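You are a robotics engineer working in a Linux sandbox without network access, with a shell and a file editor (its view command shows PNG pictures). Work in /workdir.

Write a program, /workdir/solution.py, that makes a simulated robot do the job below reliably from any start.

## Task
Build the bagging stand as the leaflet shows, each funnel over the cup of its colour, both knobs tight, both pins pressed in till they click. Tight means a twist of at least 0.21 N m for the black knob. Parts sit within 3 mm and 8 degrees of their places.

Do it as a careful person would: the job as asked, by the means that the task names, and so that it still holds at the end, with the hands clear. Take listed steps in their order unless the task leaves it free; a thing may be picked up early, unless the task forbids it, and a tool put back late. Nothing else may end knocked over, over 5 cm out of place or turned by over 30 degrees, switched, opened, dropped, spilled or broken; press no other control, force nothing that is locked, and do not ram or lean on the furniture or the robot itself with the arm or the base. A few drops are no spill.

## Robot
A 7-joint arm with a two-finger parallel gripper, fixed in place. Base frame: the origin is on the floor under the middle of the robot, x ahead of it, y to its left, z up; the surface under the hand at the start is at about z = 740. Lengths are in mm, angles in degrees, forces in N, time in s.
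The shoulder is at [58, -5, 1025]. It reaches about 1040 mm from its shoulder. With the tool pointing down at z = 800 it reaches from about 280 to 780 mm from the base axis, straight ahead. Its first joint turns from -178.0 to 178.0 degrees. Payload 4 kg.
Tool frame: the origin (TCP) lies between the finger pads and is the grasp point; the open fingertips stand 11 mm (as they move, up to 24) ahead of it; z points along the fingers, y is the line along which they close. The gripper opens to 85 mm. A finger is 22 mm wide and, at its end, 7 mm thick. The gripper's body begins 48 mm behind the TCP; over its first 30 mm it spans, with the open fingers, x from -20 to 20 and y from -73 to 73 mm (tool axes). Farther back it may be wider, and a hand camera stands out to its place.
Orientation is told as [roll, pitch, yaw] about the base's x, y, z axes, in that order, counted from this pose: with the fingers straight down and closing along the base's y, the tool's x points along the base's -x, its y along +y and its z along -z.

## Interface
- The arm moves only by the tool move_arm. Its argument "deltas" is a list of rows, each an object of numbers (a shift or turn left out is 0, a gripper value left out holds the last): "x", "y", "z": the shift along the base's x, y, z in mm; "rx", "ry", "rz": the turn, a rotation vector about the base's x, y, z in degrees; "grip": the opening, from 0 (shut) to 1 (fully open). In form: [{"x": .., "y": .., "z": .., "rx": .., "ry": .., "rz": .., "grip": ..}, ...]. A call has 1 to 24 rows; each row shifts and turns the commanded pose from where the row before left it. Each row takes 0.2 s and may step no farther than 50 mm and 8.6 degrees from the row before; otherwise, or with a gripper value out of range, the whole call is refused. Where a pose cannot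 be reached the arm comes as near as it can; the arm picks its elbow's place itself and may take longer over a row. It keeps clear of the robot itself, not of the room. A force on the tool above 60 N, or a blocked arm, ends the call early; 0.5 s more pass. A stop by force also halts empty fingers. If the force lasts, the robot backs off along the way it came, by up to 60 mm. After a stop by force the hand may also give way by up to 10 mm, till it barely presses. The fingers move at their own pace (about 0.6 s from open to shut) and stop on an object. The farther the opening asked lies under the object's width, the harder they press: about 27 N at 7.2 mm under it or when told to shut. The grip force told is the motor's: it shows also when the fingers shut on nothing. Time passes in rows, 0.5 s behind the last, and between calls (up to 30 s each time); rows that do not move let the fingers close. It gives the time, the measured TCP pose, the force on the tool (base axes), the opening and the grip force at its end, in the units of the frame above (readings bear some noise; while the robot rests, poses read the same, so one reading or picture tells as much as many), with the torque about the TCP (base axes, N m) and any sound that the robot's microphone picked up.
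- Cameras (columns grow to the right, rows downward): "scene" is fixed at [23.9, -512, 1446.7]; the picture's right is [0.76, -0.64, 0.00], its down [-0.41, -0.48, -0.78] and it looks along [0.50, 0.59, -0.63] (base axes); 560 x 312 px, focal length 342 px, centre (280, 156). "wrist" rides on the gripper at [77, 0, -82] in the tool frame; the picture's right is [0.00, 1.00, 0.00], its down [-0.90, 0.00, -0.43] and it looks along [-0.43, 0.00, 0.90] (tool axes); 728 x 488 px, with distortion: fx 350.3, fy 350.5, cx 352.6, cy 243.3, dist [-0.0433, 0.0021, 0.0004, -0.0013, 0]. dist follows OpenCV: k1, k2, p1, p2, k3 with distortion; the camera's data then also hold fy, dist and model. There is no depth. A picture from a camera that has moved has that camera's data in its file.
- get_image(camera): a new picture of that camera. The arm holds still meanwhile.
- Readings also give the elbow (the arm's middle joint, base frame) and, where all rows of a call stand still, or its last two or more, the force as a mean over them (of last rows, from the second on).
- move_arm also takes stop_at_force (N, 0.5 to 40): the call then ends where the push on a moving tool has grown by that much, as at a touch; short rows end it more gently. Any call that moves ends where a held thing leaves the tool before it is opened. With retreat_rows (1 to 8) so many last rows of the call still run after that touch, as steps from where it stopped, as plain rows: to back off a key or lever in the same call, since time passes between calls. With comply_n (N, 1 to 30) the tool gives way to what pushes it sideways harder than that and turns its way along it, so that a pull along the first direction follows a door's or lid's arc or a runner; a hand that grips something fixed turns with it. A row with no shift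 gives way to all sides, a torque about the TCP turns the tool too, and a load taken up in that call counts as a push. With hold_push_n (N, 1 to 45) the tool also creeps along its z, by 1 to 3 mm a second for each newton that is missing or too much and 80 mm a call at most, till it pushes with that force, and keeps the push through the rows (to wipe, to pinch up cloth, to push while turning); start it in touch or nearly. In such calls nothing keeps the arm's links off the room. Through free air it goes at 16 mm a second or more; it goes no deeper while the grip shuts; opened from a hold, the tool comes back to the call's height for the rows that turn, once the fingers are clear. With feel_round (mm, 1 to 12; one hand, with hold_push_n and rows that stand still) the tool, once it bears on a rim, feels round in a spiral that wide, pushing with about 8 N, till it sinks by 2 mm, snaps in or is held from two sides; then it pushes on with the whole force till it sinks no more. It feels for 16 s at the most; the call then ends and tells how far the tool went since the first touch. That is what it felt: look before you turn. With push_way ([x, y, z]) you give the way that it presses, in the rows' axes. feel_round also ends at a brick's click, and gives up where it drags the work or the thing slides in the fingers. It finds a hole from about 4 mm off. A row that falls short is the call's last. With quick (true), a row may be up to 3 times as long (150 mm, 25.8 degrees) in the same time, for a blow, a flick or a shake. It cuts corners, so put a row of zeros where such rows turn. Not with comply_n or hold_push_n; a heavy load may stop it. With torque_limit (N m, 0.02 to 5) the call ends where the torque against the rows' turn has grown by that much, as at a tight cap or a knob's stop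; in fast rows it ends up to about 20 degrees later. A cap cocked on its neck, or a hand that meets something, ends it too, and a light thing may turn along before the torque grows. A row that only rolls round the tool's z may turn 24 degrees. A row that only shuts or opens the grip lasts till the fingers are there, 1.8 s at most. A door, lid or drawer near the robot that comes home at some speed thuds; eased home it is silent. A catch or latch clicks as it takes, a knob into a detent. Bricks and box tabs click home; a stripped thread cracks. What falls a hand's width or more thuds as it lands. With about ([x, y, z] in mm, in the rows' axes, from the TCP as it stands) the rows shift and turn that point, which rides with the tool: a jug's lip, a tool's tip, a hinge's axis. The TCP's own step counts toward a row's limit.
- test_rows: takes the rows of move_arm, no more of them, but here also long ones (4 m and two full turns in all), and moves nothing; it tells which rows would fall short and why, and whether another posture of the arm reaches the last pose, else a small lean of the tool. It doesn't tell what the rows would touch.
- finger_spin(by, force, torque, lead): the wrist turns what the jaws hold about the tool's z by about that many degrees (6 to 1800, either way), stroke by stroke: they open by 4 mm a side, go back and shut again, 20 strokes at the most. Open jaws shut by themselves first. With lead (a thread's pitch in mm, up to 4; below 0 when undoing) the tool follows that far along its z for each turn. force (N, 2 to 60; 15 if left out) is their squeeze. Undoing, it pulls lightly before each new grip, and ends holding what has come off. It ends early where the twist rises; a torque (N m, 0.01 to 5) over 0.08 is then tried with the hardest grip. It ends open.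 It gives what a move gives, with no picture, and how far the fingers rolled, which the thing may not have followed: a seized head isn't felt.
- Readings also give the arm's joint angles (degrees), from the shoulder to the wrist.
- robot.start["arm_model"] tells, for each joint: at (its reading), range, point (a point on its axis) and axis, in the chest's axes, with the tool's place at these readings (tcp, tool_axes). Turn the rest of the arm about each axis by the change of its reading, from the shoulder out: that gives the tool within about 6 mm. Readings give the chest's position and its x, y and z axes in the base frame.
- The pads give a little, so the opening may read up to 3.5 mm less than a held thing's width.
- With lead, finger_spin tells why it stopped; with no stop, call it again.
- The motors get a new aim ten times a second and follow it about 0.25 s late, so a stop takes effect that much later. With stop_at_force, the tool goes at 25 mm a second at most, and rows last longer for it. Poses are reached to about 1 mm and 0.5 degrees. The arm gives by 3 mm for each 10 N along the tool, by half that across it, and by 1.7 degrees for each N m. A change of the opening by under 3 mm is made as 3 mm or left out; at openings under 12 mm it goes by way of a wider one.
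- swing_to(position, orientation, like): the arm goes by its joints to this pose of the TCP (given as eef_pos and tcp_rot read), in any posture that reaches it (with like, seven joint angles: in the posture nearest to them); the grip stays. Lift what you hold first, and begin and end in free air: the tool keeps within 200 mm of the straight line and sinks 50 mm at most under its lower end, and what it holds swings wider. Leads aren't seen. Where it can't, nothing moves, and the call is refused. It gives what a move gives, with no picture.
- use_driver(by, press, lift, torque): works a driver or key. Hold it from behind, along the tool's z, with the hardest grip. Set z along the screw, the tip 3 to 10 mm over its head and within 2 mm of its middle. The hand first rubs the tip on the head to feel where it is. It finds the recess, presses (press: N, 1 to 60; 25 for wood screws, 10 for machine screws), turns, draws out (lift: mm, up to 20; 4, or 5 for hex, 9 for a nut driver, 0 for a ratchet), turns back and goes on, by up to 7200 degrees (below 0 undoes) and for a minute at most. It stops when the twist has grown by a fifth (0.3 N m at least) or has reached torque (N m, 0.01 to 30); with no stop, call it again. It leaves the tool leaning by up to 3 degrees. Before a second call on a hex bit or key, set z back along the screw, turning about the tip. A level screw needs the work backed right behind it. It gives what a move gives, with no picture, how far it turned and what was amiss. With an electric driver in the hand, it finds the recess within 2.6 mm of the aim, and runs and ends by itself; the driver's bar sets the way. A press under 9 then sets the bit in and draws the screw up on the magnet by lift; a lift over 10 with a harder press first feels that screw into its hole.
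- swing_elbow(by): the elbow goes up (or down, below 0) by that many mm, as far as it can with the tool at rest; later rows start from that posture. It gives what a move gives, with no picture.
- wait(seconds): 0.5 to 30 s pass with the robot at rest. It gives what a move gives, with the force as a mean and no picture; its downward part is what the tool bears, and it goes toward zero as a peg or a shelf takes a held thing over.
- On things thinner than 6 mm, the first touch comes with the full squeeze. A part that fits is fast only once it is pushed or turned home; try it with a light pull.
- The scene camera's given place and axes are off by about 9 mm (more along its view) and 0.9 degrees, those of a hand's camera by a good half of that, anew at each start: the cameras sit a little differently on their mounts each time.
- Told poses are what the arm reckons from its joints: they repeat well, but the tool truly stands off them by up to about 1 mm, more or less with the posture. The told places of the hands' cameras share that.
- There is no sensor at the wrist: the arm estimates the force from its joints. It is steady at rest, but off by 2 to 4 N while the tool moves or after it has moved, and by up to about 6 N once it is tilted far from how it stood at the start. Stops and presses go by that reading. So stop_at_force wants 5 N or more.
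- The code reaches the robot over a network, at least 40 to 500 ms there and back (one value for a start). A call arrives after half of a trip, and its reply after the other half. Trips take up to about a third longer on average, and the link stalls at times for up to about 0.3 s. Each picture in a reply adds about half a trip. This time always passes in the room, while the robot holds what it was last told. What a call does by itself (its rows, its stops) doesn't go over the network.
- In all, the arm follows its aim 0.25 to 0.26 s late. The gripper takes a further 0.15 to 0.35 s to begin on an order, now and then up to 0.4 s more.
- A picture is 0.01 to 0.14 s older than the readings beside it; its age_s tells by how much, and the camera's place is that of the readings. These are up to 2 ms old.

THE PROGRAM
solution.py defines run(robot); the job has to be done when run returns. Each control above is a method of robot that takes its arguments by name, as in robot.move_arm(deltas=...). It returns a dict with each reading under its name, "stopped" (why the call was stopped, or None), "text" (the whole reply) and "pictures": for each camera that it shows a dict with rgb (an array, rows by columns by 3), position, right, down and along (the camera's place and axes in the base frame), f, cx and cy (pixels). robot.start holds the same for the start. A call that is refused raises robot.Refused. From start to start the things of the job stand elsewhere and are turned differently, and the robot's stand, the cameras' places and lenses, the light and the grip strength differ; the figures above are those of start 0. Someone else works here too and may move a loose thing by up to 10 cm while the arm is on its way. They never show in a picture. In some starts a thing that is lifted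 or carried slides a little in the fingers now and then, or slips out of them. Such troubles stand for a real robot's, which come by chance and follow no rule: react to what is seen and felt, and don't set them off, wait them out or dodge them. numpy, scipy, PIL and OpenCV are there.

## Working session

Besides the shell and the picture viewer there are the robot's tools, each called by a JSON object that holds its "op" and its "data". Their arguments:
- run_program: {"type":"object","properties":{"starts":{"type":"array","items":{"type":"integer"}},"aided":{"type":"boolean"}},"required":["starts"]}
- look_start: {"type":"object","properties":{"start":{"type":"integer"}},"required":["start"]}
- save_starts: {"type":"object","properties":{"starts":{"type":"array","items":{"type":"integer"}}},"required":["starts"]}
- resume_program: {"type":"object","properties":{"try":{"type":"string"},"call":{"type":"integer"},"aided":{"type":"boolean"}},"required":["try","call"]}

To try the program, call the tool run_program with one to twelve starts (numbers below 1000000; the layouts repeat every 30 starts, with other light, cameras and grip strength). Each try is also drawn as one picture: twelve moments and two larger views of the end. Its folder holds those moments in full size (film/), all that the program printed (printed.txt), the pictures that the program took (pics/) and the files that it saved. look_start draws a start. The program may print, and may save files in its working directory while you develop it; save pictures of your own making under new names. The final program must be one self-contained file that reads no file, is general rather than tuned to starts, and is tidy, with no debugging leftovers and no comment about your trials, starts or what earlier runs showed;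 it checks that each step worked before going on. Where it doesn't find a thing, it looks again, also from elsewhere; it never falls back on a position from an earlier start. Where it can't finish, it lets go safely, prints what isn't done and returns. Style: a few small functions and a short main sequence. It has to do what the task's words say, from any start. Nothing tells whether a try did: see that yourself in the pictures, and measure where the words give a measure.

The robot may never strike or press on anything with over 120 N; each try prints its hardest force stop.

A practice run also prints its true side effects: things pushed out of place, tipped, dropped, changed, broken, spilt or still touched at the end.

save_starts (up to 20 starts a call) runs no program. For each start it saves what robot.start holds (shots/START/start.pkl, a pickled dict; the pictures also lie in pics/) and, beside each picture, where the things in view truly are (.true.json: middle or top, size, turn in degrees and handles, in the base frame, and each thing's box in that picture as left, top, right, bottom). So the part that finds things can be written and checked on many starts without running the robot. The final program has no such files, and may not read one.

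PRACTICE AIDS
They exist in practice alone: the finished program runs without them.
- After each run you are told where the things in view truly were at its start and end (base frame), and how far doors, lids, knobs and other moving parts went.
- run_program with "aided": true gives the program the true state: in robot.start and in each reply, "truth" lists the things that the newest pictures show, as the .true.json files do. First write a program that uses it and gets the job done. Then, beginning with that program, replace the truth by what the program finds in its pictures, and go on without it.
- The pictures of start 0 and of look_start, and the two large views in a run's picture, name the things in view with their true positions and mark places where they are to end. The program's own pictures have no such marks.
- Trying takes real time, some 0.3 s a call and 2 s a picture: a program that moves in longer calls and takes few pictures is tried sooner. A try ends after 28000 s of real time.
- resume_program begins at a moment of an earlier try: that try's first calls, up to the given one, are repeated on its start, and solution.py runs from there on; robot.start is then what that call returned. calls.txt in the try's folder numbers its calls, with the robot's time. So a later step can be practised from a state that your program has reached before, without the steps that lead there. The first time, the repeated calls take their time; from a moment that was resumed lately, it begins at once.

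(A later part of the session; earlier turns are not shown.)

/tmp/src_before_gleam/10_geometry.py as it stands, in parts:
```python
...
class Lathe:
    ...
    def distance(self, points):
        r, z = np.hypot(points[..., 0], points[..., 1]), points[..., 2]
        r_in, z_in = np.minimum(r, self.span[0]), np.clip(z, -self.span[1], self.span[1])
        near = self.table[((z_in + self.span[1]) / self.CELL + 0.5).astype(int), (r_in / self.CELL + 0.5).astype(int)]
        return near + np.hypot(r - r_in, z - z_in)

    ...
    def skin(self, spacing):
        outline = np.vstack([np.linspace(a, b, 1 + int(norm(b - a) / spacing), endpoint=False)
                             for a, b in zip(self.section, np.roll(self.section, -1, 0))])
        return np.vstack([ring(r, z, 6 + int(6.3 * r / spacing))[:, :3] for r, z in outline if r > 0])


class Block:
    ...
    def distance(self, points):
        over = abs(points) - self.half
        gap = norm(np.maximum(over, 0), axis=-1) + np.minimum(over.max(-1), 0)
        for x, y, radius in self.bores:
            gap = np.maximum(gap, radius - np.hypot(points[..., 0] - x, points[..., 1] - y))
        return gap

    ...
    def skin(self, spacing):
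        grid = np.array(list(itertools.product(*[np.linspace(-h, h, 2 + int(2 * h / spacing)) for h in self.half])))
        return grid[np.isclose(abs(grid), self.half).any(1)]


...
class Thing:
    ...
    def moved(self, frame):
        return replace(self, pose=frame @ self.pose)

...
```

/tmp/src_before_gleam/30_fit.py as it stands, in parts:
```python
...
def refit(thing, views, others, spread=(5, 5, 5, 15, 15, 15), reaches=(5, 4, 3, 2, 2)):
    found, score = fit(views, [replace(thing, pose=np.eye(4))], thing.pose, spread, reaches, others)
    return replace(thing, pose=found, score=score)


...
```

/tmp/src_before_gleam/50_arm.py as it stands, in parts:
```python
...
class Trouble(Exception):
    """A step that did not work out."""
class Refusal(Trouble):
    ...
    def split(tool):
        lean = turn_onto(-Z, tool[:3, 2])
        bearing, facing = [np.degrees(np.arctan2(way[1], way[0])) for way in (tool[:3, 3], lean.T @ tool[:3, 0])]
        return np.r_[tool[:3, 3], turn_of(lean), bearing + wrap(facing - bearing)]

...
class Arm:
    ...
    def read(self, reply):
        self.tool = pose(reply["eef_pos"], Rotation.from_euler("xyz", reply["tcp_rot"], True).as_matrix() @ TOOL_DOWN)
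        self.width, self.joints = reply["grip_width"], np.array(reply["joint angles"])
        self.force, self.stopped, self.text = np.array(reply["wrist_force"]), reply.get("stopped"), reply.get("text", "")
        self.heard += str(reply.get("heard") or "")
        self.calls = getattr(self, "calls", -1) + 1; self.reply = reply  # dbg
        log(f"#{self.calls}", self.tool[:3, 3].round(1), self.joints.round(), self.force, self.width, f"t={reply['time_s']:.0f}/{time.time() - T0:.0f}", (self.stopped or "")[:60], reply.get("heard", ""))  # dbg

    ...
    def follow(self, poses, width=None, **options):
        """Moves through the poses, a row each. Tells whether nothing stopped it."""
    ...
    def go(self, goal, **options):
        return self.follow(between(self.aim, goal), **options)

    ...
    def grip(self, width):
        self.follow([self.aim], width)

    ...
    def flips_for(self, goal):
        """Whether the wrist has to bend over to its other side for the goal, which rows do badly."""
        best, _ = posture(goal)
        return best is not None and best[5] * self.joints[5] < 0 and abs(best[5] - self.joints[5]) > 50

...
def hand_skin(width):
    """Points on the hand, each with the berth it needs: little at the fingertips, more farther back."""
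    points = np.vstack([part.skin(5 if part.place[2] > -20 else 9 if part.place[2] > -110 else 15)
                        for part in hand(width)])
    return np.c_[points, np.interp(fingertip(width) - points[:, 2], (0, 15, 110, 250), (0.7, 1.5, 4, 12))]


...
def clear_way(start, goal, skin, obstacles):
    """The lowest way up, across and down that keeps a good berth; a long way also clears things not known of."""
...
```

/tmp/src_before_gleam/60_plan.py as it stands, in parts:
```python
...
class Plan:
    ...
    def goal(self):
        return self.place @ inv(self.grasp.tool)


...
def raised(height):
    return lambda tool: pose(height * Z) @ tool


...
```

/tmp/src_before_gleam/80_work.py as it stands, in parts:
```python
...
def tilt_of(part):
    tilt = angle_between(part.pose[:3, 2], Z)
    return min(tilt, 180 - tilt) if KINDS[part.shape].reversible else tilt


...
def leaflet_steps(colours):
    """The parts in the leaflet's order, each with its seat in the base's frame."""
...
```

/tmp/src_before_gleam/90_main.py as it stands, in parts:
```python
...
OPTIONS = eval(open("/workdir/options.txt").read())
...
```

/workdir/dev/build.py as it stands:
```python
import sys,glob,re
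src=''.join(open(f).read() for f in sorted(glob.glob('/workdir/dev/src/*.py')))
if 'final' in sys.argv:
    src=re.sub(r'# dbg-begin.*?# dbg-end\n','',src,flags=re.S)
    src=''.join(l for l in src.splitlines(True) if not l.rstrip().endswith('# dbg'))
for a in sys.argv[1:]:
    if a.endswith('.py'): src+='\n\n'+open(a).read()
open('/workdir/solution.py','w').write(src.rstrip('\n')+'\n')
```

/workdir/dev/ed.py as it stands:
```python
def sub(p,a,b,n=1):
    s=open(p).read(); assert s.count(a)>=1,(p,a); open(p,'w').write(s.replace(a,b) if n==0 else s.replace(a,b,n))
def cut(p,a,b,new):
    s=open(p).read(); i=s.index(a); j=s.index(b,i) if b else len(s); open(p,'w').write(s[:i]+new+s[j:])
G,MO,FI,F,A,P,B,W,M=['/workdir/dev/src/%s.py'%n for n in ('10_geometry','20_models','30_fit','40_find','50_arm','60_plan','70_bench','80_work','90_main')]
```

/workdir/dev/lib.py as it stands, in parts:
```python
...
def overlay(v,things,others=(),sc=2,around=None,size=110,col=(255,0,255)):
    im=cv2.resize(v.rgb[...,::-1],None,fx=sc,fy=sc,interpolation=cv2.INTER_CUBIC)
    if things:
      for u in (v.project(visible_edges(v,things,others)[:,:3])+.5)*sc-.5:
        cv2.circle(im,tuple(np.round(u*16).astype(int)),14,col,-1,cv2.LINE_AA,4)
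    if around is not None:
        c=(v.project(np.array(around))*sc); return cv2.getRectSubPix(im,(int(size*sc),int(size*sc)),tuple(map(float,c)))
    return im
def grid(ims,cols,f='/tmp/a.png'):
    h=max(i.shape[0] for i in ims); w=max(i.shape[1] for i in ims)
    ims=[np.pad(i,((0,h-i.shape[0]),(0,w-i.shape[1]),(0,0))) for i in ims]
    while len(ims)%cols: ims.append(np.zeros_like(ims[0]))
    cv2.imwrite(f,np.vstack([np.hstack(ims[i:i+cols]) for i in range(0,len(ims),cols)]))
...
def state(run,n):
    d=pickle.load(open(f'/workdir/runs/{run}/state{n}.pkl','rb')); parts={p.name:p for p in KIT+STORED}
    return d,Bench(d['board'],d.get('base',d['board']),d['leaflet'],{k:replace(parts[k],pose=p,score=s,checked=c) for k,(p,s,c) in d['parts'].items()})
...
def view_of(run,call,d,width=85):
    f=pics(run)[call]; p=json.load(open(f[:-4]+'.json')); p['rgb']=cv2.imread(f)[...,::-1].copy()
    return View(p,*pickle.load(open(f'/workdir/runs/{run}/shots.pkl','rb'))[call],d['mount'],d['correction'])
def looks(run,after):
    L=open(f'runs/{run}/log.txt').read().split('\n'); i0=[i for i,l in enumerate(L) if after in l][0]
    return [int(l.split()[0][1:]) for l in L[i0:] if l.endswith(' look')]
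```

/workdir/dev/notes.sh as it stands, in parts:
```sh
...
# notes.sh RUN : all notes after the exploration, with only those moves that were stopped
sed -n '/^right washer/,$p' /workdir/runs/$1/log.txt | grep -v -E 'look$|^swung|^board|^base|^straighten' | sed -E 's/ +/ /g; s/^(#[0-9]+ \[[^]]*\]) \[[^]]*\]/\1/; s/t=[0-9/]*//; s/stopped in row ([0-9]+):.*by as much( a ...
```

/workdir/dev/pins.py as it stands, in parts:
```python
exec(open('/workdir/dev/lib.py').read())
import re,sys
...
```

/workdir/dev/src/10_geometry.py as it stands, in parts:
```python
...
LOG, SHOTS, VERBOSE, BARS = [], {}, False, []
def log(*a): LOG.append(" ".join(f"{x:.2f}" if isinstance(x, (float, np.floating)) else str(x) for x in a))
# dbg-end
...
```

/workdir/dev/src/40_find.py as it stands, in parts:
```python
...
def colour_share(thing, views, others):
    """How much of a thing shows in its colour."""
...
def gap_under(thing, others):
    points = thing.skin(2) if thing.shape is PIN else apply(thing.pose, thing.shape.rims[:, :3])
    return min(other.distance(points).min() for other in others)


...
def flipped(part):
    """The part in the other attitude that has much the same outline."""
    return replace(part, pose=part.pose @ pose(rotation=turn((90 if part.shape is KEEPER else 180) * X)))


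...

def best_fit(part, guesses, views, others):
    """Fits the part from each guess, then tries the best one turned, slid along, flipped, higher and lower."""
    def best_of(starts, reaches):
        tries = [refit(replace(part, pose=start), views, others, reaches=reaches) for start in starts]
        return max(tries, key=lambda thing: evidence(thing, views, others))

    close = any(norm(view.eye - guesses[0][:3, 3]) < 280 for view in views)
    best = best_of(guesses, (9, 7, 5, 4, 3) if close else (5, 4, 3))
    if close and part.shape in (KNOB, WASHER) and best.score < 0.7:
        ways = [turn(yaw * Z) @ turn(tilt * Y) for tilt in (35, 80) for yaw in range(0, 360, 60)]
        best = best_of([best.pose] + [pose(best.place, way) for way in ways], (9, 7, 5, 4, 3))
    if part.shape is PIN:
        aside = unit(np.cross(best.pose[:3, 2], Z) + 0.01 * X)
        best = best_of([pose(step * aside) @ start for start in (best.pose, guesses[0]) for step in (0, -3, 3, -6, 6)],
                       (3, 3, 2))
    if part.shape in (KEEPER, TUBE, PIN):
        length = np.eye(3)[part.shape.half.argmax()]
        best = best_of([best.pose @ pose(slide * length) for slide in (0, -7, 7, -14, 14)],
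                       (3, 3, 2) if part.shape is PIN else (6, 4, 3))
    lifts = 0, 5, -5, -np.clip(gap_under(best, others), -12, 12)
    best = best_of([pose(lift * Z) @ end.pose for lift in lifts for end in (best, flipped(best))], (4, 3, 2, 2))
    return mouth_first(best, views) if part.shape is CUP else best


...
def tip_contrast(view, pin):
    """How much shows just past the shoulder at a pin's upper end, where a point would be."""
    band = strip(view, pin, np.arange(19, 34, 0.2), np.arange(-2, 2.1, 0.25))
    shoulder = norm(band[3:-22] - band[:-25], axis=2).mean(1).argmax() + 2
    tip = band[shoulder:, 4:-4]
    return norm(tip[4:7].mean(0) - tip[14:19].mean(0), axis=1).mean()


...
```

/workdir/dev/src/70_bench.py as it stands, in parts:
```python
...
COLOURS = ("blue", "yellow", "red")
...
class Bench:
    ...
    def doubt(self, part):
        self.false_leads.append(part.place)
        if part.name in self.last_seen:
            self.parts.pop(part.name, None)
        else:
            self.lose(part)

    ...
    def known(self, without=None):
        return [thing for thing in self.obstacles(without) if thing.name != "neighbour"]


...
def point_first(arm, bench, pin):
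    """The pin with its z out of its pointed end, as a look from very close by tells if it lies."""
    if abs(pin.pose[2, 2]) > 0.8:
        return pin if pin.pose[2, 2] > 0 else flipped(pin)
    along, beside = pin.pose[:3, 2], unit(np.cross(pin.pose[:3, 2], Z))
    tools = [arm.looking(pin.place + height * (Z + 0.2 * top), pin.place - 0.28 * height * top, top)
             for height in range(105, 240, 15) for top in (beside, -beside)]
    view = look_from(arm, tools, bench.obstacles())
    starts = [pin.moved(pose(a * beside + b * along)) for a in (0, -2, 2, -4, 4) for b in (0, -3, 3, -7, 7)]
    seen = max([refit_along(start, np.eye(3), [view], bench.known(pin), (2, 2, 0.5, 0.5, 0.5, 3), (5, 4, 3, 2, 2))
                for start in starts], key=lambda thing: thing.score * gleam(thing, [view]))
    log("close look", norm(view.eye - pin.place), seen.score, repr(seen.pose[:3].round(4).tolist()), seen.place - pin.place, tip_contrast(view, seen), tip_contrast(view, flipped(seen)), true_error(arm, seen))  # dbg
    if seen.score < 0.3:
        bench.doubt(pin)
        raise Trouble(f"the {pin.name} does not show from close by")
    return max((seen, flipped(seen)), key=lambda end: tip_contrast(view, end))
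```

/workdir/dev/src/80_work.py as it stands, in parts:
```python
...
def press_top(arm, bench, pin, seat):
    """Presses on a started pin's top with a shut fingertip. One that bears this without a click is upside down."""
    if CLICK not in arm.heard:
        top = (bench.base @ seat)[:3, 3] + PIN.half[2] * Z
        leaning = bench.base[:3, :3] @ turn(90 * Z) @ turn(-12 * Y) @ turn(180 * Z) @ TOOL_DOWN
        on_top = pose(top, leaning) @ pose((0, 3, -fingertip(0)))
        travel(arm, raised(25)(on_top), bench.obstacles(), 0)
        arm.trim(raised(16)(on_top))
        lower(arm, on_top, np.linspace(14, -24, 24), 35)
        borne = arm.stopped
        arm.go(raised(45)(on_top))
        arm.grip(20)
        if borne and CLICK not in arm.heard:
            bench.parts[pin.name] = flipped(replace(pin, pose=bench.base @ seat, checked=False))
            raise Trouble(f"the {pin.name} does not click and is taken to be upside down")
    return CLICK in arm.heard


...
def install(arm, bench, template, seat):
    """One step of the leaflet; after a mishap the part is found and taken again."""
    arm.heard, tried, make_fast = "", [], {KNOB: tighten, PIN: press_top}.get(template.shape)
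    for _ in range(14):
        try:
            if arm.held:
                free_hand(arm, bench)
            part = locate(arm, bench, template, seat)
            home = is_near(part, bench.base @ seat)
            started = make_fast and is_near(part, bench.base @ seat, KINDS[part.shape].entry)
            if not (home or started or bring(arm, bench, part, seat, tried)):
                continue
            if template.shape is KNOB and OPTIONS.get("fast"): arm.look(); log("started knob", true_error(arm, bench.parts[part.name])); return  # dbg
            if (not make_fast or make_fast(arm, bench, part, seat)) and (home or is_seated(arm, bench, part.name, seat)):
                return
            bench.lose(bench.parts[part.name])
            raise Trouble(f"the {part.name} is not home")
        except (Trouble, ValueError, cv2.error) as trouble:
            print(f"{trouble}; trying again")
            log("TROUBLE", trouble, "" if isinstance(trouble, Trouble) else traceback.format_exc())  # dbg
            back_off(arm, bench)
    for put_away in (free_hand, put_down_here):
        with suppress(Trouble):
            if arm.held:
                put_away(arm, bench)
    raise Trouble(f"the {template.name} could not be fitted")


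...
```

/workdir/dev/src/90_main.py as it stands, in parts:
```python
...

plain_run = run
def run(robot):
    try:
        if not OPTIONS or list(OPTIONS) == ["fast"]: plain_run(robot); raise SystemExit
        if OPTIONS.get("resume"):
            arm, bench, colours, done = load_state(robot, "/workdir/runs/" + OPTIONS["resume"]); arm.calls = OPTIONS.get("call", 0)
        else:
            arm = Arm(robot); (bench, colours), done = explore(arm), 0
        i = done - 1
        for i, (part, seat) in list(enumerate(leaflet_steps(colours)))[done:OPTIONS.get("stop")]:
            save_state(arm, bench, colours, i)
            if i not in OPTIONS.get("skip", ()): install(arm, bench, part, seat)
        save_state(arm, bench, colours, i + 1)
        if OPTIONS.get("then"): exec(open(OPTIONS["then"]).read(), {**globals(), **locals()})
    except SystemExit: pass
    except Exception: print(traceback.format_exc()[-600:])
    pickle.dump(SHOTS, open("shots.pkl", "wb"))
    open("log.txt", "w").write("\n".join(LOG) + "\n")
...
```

```bash
cd /workdir && cat > /tmp/e.py <<'EOF'
exec(open('/workdir/dev/ed.py').read())
sub(B,'''    if seen.score < 0.3:
        bench.doubt(pin)
        raise Trouble(f"the {pin.name} does not show from close by")
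    return max((seen, flipped(seen)), key=lambda end: tip_contrast(view, end))
''','''    seen = max((seen, flipped(seen)), key=lambda end: tip_contrast(view, end))
    if seen.score < 0.3 or tip_contrast(view, seen) < 8:
        bench.doubt(pin)
        raise Trouble(f"the {pin.name} does not show from close by")
    return seen
''')
sub(W,'pose=bench.base @ seat, checked=False))','pose=bench.base @ seat, checked=True))')
sub(M,'''if not OPTIONS or list(OPTIONS) == ["fast"]:''','''if set(OPTIONS) <= {"fast", "drops"}:''')
sub(M,'''plain_run = run
''','''plain_travel, DROPPED = travel, set()
def travel(arm, goal, obstacles, width=None, bearable=1.3):
    rng = np.random.default_rng(int(abs(goal[0, 3]) * 1e4))
    odds = OPTIONS.get("drops", 0)
    if arm.held and isinstance(odds, dict): odds = odds.get(arm.held.name.split()[-1], odds.get("rest", 0))
    if arm.held and arm.held.name not in DROPPED and not arm.flips_for(goal) and rng.random() < odds:
        DROPPED.add(arm.held.name)
        way = clear_way(arm.aim, goal, np.r_[hand_skin(round(arm.width)), np.pad(arm.held.skin(8), ((0, 0), (0, 1)))], obstacles)
        arm.follow(way[:rng.integers(1, len(way) + 1)])
        log("DROP", arm.held.name, arm.held.moved(arm.tool).place)
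        arm.grip(arm.span + 12); arm.go(raised(70)(arm.tool)); arm.grip(0)
        raise Trouble("dropped on purpose")
    return plain_travel(arm, goal, obstacles, width, bearable)


plain_run = run
''')
sub(W,'''            print(f"{trouble}; trying again")
''','''            print(f"{trouble}; trying again")
''')
sub(G,'''def log(*a)''','''import builtins
def print(*a): log("PRINT", *a) if "trying again" in str(a) else builtins.print(*a)
def log(*a)''')
EOF
python /tmp/e.py && echo "dict(fast=True, drops=0.25)" > options.txt && python dev/build.py && python -c "import solution"
```

```text
(no output)
```

{"op": "run_program", "data": {"starts": [300,302,305,307], "aided": true}}

```text
start 300: the program ran to its end; ended at 1149 s after 577 calls; force stops 0; side effects: none; picture: runs/042_start300/film.png
truly, at the start (base frame, mm): funnel bridge middle [360.0, 130.0, 765.0], turned -90.0 degrees; blue catch cup middle [490.0, 335.0, 777.0], turned -90.0 degrees; blue stand funnel middle [563.0, 393.0, 780.0], turned -172.0 degrees; yellow catch cup middle [664.0, 466.0, 766.0], turned 96.0 degrees; yellow stand funnel middle [342.0, 490.0, 779.0], turned -107.0 degrees; red catch cup middle [333.0, 374.0, 775.0], turned -36.0 degrees; red stand funnel middle [524.0, 514.0, 770.0], turned 106.0 degrees; spacer tube middle [629.0, -36.0, 775.0], turned -55.0 degrees; thick washer middle [530.0, -60.0, 753.0], turned -90.0 degrees; spacer tube middle [633.0, 92.0, 775.0], turned -81.0 degrees; thick washer middle [681.0, -155.0, 744.0], turned 74.0 degrees; bag pad middle [350.0, -130.0, 762.0], turned -90.0 degrees; brass keeper bar middle [424.0, -165.0, 755.0], turned -27.0 degrees; black knob middle [772.0, -169.0, 749.0], turned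 175.0 degrees; black knob middle [289.0, -170.0, 750.0], turned -117.0 degrees; bag pin middle [590.0, -158.0, 777.0], turned -90.0 degrees
truly, at the end (base frame, mm): funnel bridge middle [558.0, 131.0, 839.0], turned -90.0 degrees; blue catch cup middle [558.0, 202.0, 779.0], turned -73.0 degrees; blue stand funnel middle [559.0, 203.0, 853.0], turned -121.0 degrees; yellow catch cup middle [559.0, 131.0, 779.0], turned 71.0 degrees; yellow stand funnel middle [559.0, 130.0, 853.0], turned -124.0 degrees; red catch cup middle [559.0, 58.0, 779.0], turned -37.0 degrees; red stand funnel middle [558.0, 59.0, 853.0], turned 111.0 degrees; spacer tube middle [559.0, 7.0, 800.0], turned -56.0 degrees; thick washer middle [558.0, 255.0, 847.0], turned -163.0 degrees; bag pad middle [472.0, 132.0, 770.0], turned -90.0 degrees; brass keeper bar middle [473.0, 191.0, 782.0], turned -90.0 degrees; black knob middle [558.0, 255.0, 867.0], turned 24.0 degrees; black knob middle [558.0, 7.0, 867.0], turned -33.0 degrees; bag pin middle [488.0, 191.0, 779.0], turned -44.0 degrees; bag pin middle [456.0, 191.0, 779.0], turned -30.0 degrees; bagging stand work board middle [460.0, 130.0, 755.0], turned -90.0 degrees
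The stand is built.

start 302: the program ran to its end; ended at 1566 s after 1085 calls; force stops 0; side effects: none; picture: runs/042_start302/film.png
truly, at the start (base frame, mm): funnel bridge middle [375.0, 276.0, 765.0], turned -45.0 degrees; blue catch cup middle [322.0, 513.0, 777.0], turned -45.0 degrees; blue stand funnel middle [313.0, 737.0, 770.0], turned 38.0 degrees; yellow catch cup middle [385.0, 576.0, 777.0], turned -45.0 degrees; yellow stand funnel middle [168.0, 431.0, 779.0], turned -93.0 degrees; red catch cup middle [131.0, 577.0, 771.0], turned 21.0 degrees; red stand funnel middle [235.0, 618.0, 779.0], turned -150.0 degrees; spacer tube middle [682.0, 383.0, 761.0], turned -101.0 degrees; spacer tube middle [751.0, 151.0, 784.0], turned -179.0 degrees; bag pad middle [551.0, 85.0, 762.0], turned -45.0 degrees; brass keeper bar middle [614.0, 127.0, 755.0], turned -159.0 degrees; black knob middle [852.0, 278.0, 749.0], turned 76.0 degrees; black knob middle [698.0, 84.0, 758.0], turned -23.0 degrees; bag pin middle [741.0, 235.0, 777.0], turned -45.0 degrees; bag pin middle [772.0, 204.0, 777.0], turned -45.0 degrees; bagging stand work board middle [445.0, 346.0, 755.0], turned -45.0 degrees
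truly, at the end (base frame, mm): funnel bridge middle [515.0, 416.0, 839.0], turned -45.0 degrees; blue catch cup middle [463.0, 467.0, 779.0], turned 4.0 degrees; blue stand funnel middle [464.0, 468.0, 853.0], turned 60.0 degrees; yellow catch cup middle [515.0, 416.0, 779.0], turned -56.0 degrees; yellow stand funnel middle [168.0, 431.0, 779.0], turned -93.0 degrees; red catch cup middle [565.0, 364.0, 779.0], turned -88.0 degrees; red stand funnel middle [235.0, 618.0, 779.0], turned -150.0 degrees; spacer tube middle [602.0, 328.0, 800.0], turned -150.0 degrees; thick washer middle [426.0, 503.0, 847.0], turned 133.0 degrees; spacer tube middle [426.0, 504.0, 800.0], turned -125.0 degrees; bag pad middle [551.0, 85.0, 762.0], turned -45.0 degrees; brass keeper bar middle [615.0, 127.0, 755.0], turned -159.0 degrees; black knob middle [602.0, 328.0, 867.0], turned -70.0 degrees; black knob middle [427.0, 503.0, 867.0], turned -79.0 degrees
Stopped: the blue funnel could not be fitted. Not fitted: blue funnel, yellow funnel, red funnel, far pin, near pin, pad, keeper.

start 305: the program ran to its end; ended at 1825 s after 1012 calls; force stops 0; side effects: none; picture: runs/042_start305/film.png
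truly, at the start (base frame, mm): funnel bridge middle [269.0, 311.0, 765.0], turned -45.0 degrees; blue catch cup middle [83.0, 447.0, 775.0], turned -76.0 degrees; blue stand funnel middle [243.0, 730.0, 770.0], turned 166.0 degrees; yellow catch cup middle [279.0, 612.0, 777.0], turned -45.0 degrees; yellow stand funnel middle [18.0, 630.0, 761.0], turned 140.0 degrees; red catch cup middle [117.0, 680.0, 775.0], turned 19.0 degrees; red stand funnel middle [19.0, 549.0, 779.0], turned -98.0 degrees; spacer tube middle [634.0, 328.0, 775.0], turned 29.0 degrees; thick washer middle [523.0, 297.0, 753.0], turned -45.0 degrees; spacer tube middle [602.0, 367.0, 775.0], turned 146.0 degrees; thick washer middle [663.0, 202.0, 753.0], turned -136.0 degrees; bag pad middle [445.0, 120.0, 762.0], turned -45.0 degrees; brass keeper bar middle [622.0, 146.0, 755.0], turned -176.0 degrees; black knob middle [574.0, 256.0, 758.0], turned -85.0 degrees; black knob middle [491.0, 189.0, 758.0], turned 158.0 degrees; bag pin middle [635.0, 270.0, 777.0], turned -45.0 degrees
truly, at the end (base frame, mm): funnel bridge middle [409.0, 451.0, 839.0], turned -45.0 degrees; blue catch cup middle [358.0, 502.0, 779.0], turned -55.0 degrees; blue stand funnel middle [358.0, 502.0, 853.0], turned 178.0 degrees; yellow catch cup middle [409.0, 452.0, 779.0], turned -74.0 degrees; yellow stand funnel middle [409.0, 450.0, 853.0], turned -84.0 degrees; red catch cup middle [460.0, 401.0, 779.0], turned 37.0 degrees; red stand funnel middle [459.0, 400.0, 853.0], turned -100.0 degrees; spacer tube middle [497.0, 364.0, 800.0], turned 41.0 degrees; thick washer middle [496.0, 363.0, 847.0], turned 32.0 degrees; spacer tube middle [321.0, 539.0, 800.0], turned 171.0 degrees; thick washer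 middle [321.0, 539.0, 847.0], turned -147.0 degrees; bag pad middle [445.0, 121.0, 762.0], turned -45.0 degrees; brass keeper bar middle [622.0, 146.0, 755.0], turned -176.0 degrees; black knob middle [321.0, 539.0, 867.0], turned -150.0 degrees; black knob middle [496.0, 363.0, 867.0], turned 113.0 degrees; bag pin middle [317.0, 444.0, 779.0], turned -16.0 degrees
solution.py:799: RuntimeWarning: invalid value encountered in scalar divide
  return min(contrasts) / norm(profile, axis=1).mean()
Stopped: the near pin could not be fitted. Not fitted: near pin, pad, keeper.

start 307: the program ran to its end; ended at 1440 s after 772 calls; force stops 0; side effects: none; picture: runs/042_start307/film.png
truly, at the start (base frame, mm): funnel bridge middle [233.0, 346.0, 765.0], turned -45.0 degrees; blue catch cup middle [-74.0, 633.0, 760.0], turned -133.0 degrees; blue stand funnel middle [221.0, 763.0, 770.0], turned 173.0 degrees; yellow catch cup middle [244.0, 647.0, 777.0], turned -45.0 degrees; yellow stand funnel middle [11.0, 517.0, 779.0], turned 72.0 degrees; red catch cup middle [6.0, 709.0, 760.0], turned 49.0 degrees; red stand funnel middle [113.0, 651.0, 781.0], turned -45.0 degrees; spacer tube middle [580.0, 361.0, 784.0], turned 14.0 degrees; thick washer middle [519.0, 356.0, 753.0], turned -15.0 degrees; spacer tube middle [674.0, 293.0, 775.0], turned 86.0 degrees; thick washer middle [682.0, 371.0, 744.0], turned 80.0 degrees; bag pad middle [410.0, 156.0, 762.0], turned -45.0 degrees; brass keeper bar middle [499.0, 238.0, 755.0], turned 149.0 degrees; black knob middle [610.0, 222.0, 758.0], turned 69.0 degrees; black knob middle [531.0, 170.0, 758.0], turned 101.0 degrees; bag pin middle [600.0, 305.0, 777.0], turned -45.0 degrees
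truly, at the end (base frame, mm): funnel bridge middle [233.0, 347.0, 765.0], turned -45.0 degrees; blue catch cup middle [321.0, 537.0, 779.0], turned 63.0 degrees; blue stand funnel middle [221.0, 763.0, 770.0], turned 173.0 degrees; yellow catch cup middle [372.0, 485.0, 779.0], turned -64.0 degrees; yellow stand funnel middle [11.0, 517.0, 779.0], turned 72.0 degrees; red catch cup middle [423.0, 435.0, 779.0], turned -50.0 degrees; red stand funnel middle [113.0, 651.0, 781.0], turned -45.0 degrees; spacer tube middle [580.0, 361.0, 784.0], turned 14.0 degrees; thick washer middle [519.0, 356.0, 753.0], turned -15.0 degrees; spacer tube middle [674.0, 293.0, 775.0], turned 86.0 degrees; thick washer middle [682.0, 371.0, 744.0], turned 80.0 degrees; bag pad middle [410.0, 156.0, 762.0], turned -45.0 degrees; brass keeper bar middle [499.0, 238.0, 755.0], turned 149.0 degrees; black knob middle [610.0, 222.0, 758.0], turned 69.0 degrees; black knob middle [531.0, 170.0, 758.0], turned 101.0 degrees; bag pin middle [600.0, 306.0, 777.0], turned -45.0 degrees
Stopped: the red cup could not be fitted. Not fitted: red cup, left tube, right tube, bridge, left washer, right washer, left knob, right knob, blue funnel, yellow funnel, red funnel, far pin, near pin, pad, keeper.
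```

```bash
cd /workdir; cat > dev/story.sh <<'EOF'
#!/bin/bash
# story.sh RUN [from-pattern] [lines] : drops, searches, troubles
sed -n "/${2:-^=== state0}/,\$p" /workdir/runs/$1/log.txt | grep -E "^(DROP|search|inspected|close look|plan|TROUBLE|seated|Trace)" | sed -E 's/\[\[.*\]\]//; s/ +/ /g; s/([0-9]\.[0-9])[0-9]+ /\1 /g; s/([0-9]{2})\.[0-9]*/\1/g; s/leans//; s/\[ /[/g; s/stopped on the way.*left the tool.*/slip/' | cut -c1-105 | head -${3:-40}
EOF
chmod +x dev/story.sh; for s in 300 302 305 307; do echo "== $s"; grep -E "^DROP" runs/042_start$s/log.txt | cut -c1-60 | tr '\n' ';'; grep -c ^TROUBLE runs/042_start$s/log.txt; done; dev/story.sh 042_start307 "^=== state2" 42; echo; dev/story.sh 042_start302 "^=== state10" 36
```

```text
== 300
DROP left tube [556.9  254.92 925.51];DROP blue funnel [563.76 393.29 835.12];DROP far pin [487.29 191.49 854.1 ];5
== 302
DROP right tube [576.18 316.02 900.82];DROP right knob [731.47 290.68 898.13];DROP blue funnel [462.39 467.17 923.89];18
== 305
DROP yellow funnel [ 45.45 618.83 958.93];DROP near pin [329.15 402.65 876.1 ];15
== 307
DROP blue cup [359.37 404.77 865.58];DROP red cup [423.49 433.65 841.51];13
inspected 0.5 [-416 -4.9 21] 91 | truth [-0.1 1.2 0.3] tilt 90
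plan red cup False 5.3 57  13 0.00
inspected 0.6 [-95 26 46] 90 | truth [0.8 1.2 1. ] tilt 90
plan red cup False 4.1 57  55 35
plan red cup True 0.0 57  0.0 0.00
DROP red cup [423 433 841]
TROUBLE dropped on purpose 
search red cup 3 0.4 [71 97 38]
inspected
TROUBLE the red cup is not where it seemed to be 
search red cup 3
search red cup 11 0.4 [72 97 40]
search red cup 11 0.4 [71 96 40]
inspected
TROUBLE the red cup is not where it seemed to be 
search red cup 3
search red cup 11 0.1 [47 96 34 ]
search red cup 11 0.1 [49 97 69]
TROUBLE the red cup was not found 
search red cup 3
search red cup 11 0.1 [95 98 34]
search red cup 11 0.1 [49 97 63]
TROUBLE the red cup was not found 
search red cup 3
search red cup 11 0.1 [49 102 33]
search red cup 11 0.1 [49 94 74]
TROUBLE the red cup was not found 
search red cup 3 0.4 [71 96 38]
search red cup 11 0.1 [49 102 33]
search red cup 11 0.1 [48 98 68]
inspected
TROUBLE the red cup is not where it seemed to be 
search red cup 3 0.3 [71 97 39]
search red cup 11 0.4 [71 97 40]
search red cup 11 0.1 [49 96 60]
inspected
TROUBLE the red cup is not where it seemed to be 
search red cup 3
search red cup 11 0.1 [47 96 48]
search red cup 11 0.1 [48 98 68]
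TROUBLE the red cup was not found 
search red cup 3 0.4 [72 96 38]

plan blue funnel True 1.7 72  12 12
DROP blue funnel [462 467 923]
TROUBLE dropped on purpose 
search blue funnel 3
search blue funnel 11 0.0 [-30 107 73 ]
search blue funnel 11 0.0 [-30 110 78]
TROUBLE the blue funnel was not found 
search blue funnel 3
search blue funnel 11 0.0 [-30 104 75]
search blue funnel 11
TROUBLE the blue funnel was not found 
search blue funnel 3
search blue funnel 11 0.0 [-30 104 68]
search blue funnel 11 0.0 [-29 103 80]
TROUBLE the blue funnel was not found 
search blue funnel 3
search blue funnel 11 0.0 [-30 101 69]
search blue funnel 11
TROUBLE the blue funnel was not found 
search blue funnel 3
search blue funnel 11 0.0 [-32 108 67]
search blue funnel 11 0.0 [-31 105 81 ]
TROUBLE the blue funnel was not found 
search blue funnel 3
search blue funnel 11 0.0 [-30 106 72 ]
search blue funnel 11 0.0 [-31 110 77]
TROUBLE the blue funnel was not found 
search blue funnel 3
search blue funnel 11 0.0 [-33 107 71]
search blue funnel 11
TROUBLE the blue funnel was not found 
search blue funnel 3
search blue funnel 11 0.0 [-32 105 76]
search blue funnel 11
TROUBLE the blue funnel was not found 
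search blue funnel 3
```

```bash
cd /workdir && dev/story.sh 042_start305 "^=== state14" 16; dev/story.sh 042_start300 "^=== state13" 16; cat > dev/t39.py <<'EOF'
exec(open('/workdir/dev/lib.py').read())
def after(run,pat,n):
    return looks(run,pat)[:n]
ims=[]
for run,st,pat,name in (('042_start307',2,'DROP red cup','red cup'),('042_start302',10,'DROP blue funnel','blue funnel'),('042_start305',14,'DROP near pin','near pin')):
    d,b=state(run,st); t,seat=[x for x in leaflet_steps(COLOURS) if x[0].name==name][0]; b.parts.pop(name,None)
    L=after(run,pat,6)
    for calls in (L[:3],L[3:6]):
        V=[view_of(run,c,d) for c in calls]; th=replace(t,pose=b.base@seat); known=b.known()
        if name!='near pin':
            others=[o for o in known if o.distance(th.place)<90+th.shape.half.max()]
            r=refit(th,V,others,(1,1,1,1,1,1)); f=best_fit(t,[th.pose],V,others)
            print(name,calls,'tight',round(r.score,2),round(colour_share(r,V,others),2),'best_fit',round(f.score,2),(f.place-th.place).round(1),round(tilt_of(f)),round(colour_share(f,V,others),2),round(gap_under(f,others),1))
    for c in L[:3]:
        v=view_of(run,c,d); ims.append(overlay(v,[],sc=1.5,around=th.place,size=220))
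grid(ims,3)
EOF
python dev/t39.py
```

```text
plan near pin True 0.0 22  0.0 0.00
DROP near pin [329 402 876 ]
TROUBLE dropped on purpose 
search near pin 3 0.2 [113 -28 26]
search near pin 11 0.5 [332 129 39]
inspected 0.4 [331 130 27] 169 
plan near pin True 0.8 22  19 12
TROUBLE the near pin is not in the fingers 
search near pin 3 0.5 [332 131 35]
inspected 0.3 [331 133 45] 6.5 
plan near pin True 0.6 22  0.0 0.00
TROUBLE the near pin is not where it was 
search near pin 3 0.0 [144 15 23]
search near pin 11 0.4 [331 124 25]
inspected 0.2 [330 124 20] 166 
TROUBLE the near pin is not where it seemed to be 
plan far pin True 0.7 22  12 12
DROP far pin [487 191 854 ]
TROUBLE dropped on purpose 
search far pin 3 0.7 [-59 28 48]
inspected 0.5 [-60 27 36] 1.7 | truth [0.9 0.1 12] tilt 3
plan far pin True 1.3 22  12 12
TROUBLE the far pin does not click and is taken to be upside down 
plan far pin False 15 22  55 35
inspected 0.6 [131 -1.0 28] 100 | truth [0.3 1.6 -0.4] tilt 90
plan far pin False 7.3 22  10 0.00
inspected 0.4 [-282 -13 30] 78 | truth [0.4 1. 4.2] tilt 90
plan far pin True 7.7 22  56 45
TROUBLE the far pin does not click and is taken to be upside down 
plan far pin False 15 22  55 35
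inspected 0.6 [134 -1.9 27] 90 | truth [0.4 0.6 0.7] tilt 90
plan far pin True 6.1 22  55 35
red cup [212, 214, 216] tight 0.7 0.61 best_fit 0.7 [-0.1  0.4 -0.1] 1 0.62 0.5
red cup [218, 220, 222] tight 0.73 0.65 best_fit 0.72 [-0.3  0.1  0.5] 0 0.65 0.5
blue funnel [416, 418, 420] tight 0.09 0.0 best_fit 0.1 [ 0.1  2.3 -4.4] 174 0.0 -0.5
blue funnel [422, 424, 426] tight 0.0 0.0 best_fit 0.27 [0.3 0.5 5. ] 166 0.0 -4.0
```

View /tmp/a.png

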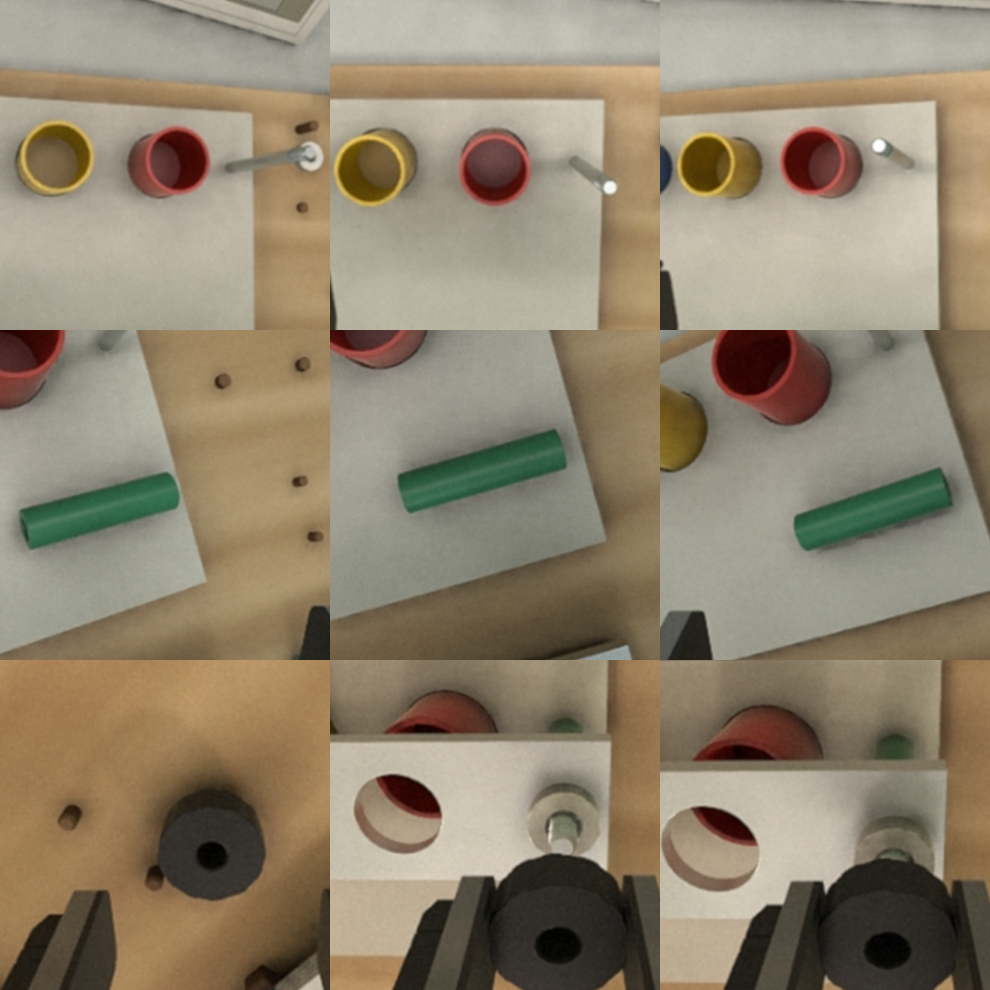

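```bash
cd /workdir && for s in 300 302 305 307; do echo $s $(ls runs/042_start$s/pics/*_wrist.png | wc -l) $(grep -c ' look$' runs/042_start$s/log.txt) $(ls runs/042_start$s/pics/ | tail -1); done; ls runs/042_start305/pics | head -6; cat runs/042_start305/pics/$(ls runs/042_start305/pics | grep json | tail -1) | head -c 600; echo; awk '/DROP far pin/,/TROUBLE the far pin does not click/' runs/042_start300/log.txt | sed -n '/^plan/,$p' | head -34 | grep -v -E '^swung|^board|^base|^straighten' | sed -E 's/ +/ /g; s/^(#[0-9]+ \[[^]]*\]) \[[^]]*\]/\1/; s/t=[0-9/]*//; s/stopped in row ([0-9]+):.*by as much( a)?/stop\1/' | cut -c1-120
```

```text
300 136 135 629_wrist.png
302 433 432 999_wrist.png
305 406 405 999_wrist.png
307 330 329 828_wrist.png
000_scene.json
000_scene.png
000_wrist.json
000_wrist.png
004_wrist.json
004_wrist.png
{"position": [621.2, 228.3, 1128.2], "right": [0.7031, -0.7111, -0.0025], "down": [-0.7103, -0.7023, -0.0474], "along": [0.032, 0.0351, -0.9989], "f": 350.3, "cx": 352.6, "cy": 243.3, "fy": 350.5, "dist": [-0.0433, 0.0021, 0.0004, -0.0013, 0], "model": "radial", "age_s": 0.027}
plan far pin True 1.34 22 leans 12.00 12.00
#377 [475.6 186.2 850.7] [ 1.2 -1. -0.7] 21.40  
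#378 look
confirm far pin 0.58 [-1.13 -0.6 -0.25] 2.51 | truth [ 2.1 0.7 15.5] tilt 3
#379 [475.7 183. 844.6] [-0.1 -0.9 -0.9] 21.40  
#380 [477.5 183.1 846.4] [ 0.4 0.4 -1.6] 21.40  
#381 [484.2 187.4 807.1] [-0.9 -0.7 -1.4] 21.40  
#382 [484.2 187.5 807.2] [-0.9 -0.5 -1.3] 5.60  
#383 [484.4 187. 832.2] [ 0.7 -0.5 -1.8] 5.60  
#384 [484. 189.3 852.7] [-0.5 -0.7 -2.3] 5.60  
#385 look
held 0.40 [-1.24 0.64 0.19] [ 0.03 -0.13 0.06] | truth [ 2.7 0.6 15.4] tilt 1
#386 [485.2 189.6 834.9] [-1. 1. -3.3] 5.60  
#387 [483.6 190.3 834.5] [-0.6 0.5 -2.9] 5.60  
#388 look
held 0.23 [-1.94 -0.2 -0.11] [-0.02 -0.19 -0.03] | truth [ 3. 0.1 15.4] tilt 1
#389 [483.6 190.1 834.3] [-0.5 0.5 -3. ] 5.60  
#390 [483.6 189.6 813.7] [ 2.3 1.5 -1. ] 5.60  
#391 [483.7 189.7 811.1] [ 2. 1.9 -1.1] 5.60  
#392 [484.3 189.7 808. ] [0. 0. 4.] 5.60  
#393 [484.2 189.6 807.9] [-2.3 -1. 11.9] 5.60  
pressed -4.32
#394 [484.2 189.6 807.7] [ 0.3 -0.6 -0.9] 12.90  
#395 [483.6 189.7 846.2] [ 0.2 1.3 -1.5] 12.90  
#396 [482.1 188.3 854. ] [-0.4 -0.1 -1.9] 0.00  
#397 [482.3 187.1 844.5] [-0.5 0.1 -1.5] 0.00  
#398 [487. 190.4 832.8] [-2.9 0. 2.6] 0.00  stop20 
#399 [483. 187.2 871.6] [ 0.4 1.2 -2.3] 0.00  
#400 [483. 187.2 871.2] [ 0.5 1.1 -1.8] 20.10  
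PRINT the far pin does not click and is taken to be upside down; trying again
```

```bash
cd /workdir && sed -i 's/files=sorted(_g.glob(f.\/workdir\/runs\/{run}\/pics\/\*_wrist.png.))/files=sorted(_g.glob(f"\/workdir\/runs\/{run}\/pics\/*_wrist.png"),key=lambda f:int(os.path.basename(f).split("_")[0]))/' dev/lib.py && grep -n "files=" dev/lib.py; grep -c "^pressed snap" runs/0{2,3,4}*/log.txt | awk -F: '{s+=$2} END{print s" clicked by grip"}'; for f in $(grep -l -E "^pressed +-?[0-9]" runs/0{2,3,4}*/log.txt); do echo $f; grep -A9 -E "^pressed +-?[0-9]" $f | grep -E "^pressed|stopped|snap" | sed -E 's/ +/ /g; s/^(#[0-9]+ \[[^]]*\]) \[[^]]*\]/\1/; s/t=[0-9/]*//; s/stopped in row ([0-9]+):.*by as much( a)?/stop\1/' | cut -c1-100 | head -6; done; grep -h -B3 "^pressed snap" runs/03[5-8]*/log.txt | grep -E "snap *$" | grep "^#" | sed -E 's/ +/ /g; s/^#[0-9]+ \[[^]]*\] \[[^]]*\] //; s/t=[0-9/]*//; s/stopped in row ([0-9]+):.*by as much( a)?/stop\1/' | head -32 | paste - - - | cut -c1-160
```

```text
50:    files=sorted(_g.glob(f"/workdir/runs/{run}/pics/*_wrist.png"),key=lambda f:int(os.path.basename(f).split("_")[0]))
70 clicked by grip
runs/027_start122/log.txt
pressed -0.22
runs/034_start155/log.txt
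pressed 0.80
runs/039_start68/log.txt
pressed -11.07
runs/041_start223/log.txt
pressed -12.74
#130 [487.5 191.2 833.3] [-2.6 0.1 3.8] 0.00  stop21 
pressed -11.48
runs/041_start68/log.txt
pressed -1.74
#226 [452.2 189.1 829.4] [ 1.7 -0.6 2. ] 0.00  stop21 
runs/042_start300/log.txt
pressed -4.32
#398 [487. 190.4 832.8] [-2.9 0. 2.6] 0.00  stop20 
pressed -4.94
[ 2.2 -0.8 8.4] 5.90  snap	[0.1 1. 8.9] 5.90  snap	[ 0. 2.5 18.9] 6.00  snap
[ 1.3 -2.5 11.6] 6.00  snap	[-0.4 -3.6 10.6] 5.70  snap	[-2.7 -1.7 9.5] 5.70  snap
[ 2.3 -3.9 16.1] 5.90  snap	[-0.7 -0.8 8.7] 5.90  snap	[-0.3 -2.7 9.7] 6.00  snap
[-1.4 1.4 11.7] 6.00  snap	[-1.3 -1.8 13.2] 5.60  snap	[ 0.1 0.1 12.5] 5.60  snap
[-1.2 -2.1 12.5] 5.90  snap	[-0.7 -1.1 6.3] 5.90  snap	[ 1.1 -2.3 9.6] 5.60  snap
[-0.2 -1.3 21.7] 6.00  snap	[-1.7 -2.4 7.5] 5.60  snap	[-1.5 0.8 7.9] 5.60  snap
[-2.3 -1.9 17.9] 6.00  snap	[-4.9 -2.7 9.4] 6.00  snap	[-3. -3.4 12.9] 5.60  snap
[ 0.8 -2.3 12. ] 5.90  snap	[-3.5 -3.4 18.7] 5.60  snap	[-0.8 -1. 10.9] 5.60  snap
[-2.2 -2. 17.5] 6.10  snap	[-3.6 1.1 9.2] 6.00  snap	[-1.9 -2.8 10.8] 6.00  snap
[1.7 0.9 5.4] 5.60  snap	[ 2.1 -1.2 7.2] 5.60  snap	[-3.3 0. 6.2] 5.60  snap
```

```bash
cd /workdir && sleep 1; python dev/t39.py
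```

```text
red cup [212, 214, 216] tight 0.7 0.61 best_fit 0.7 [-0.1  0.4 -0.1] 1 0.62 0.5
red cup [218, 220, 222] tight 0.73 0.65 best_fit 0.72 [-0.3  0.1  0.5] 0 0.65 0.5
blue funnel [416, 418, 420] tight 0.76 0.97 best_fit 0.76 [ 0.6  1.3 -0.1] 0 0.97 -0.1
blue funnel [422, 424, 426] tight 0.0 0.39 best_fit 0.53 [ 2.   5.1 -3.9] 171 0.35 -2.1
```

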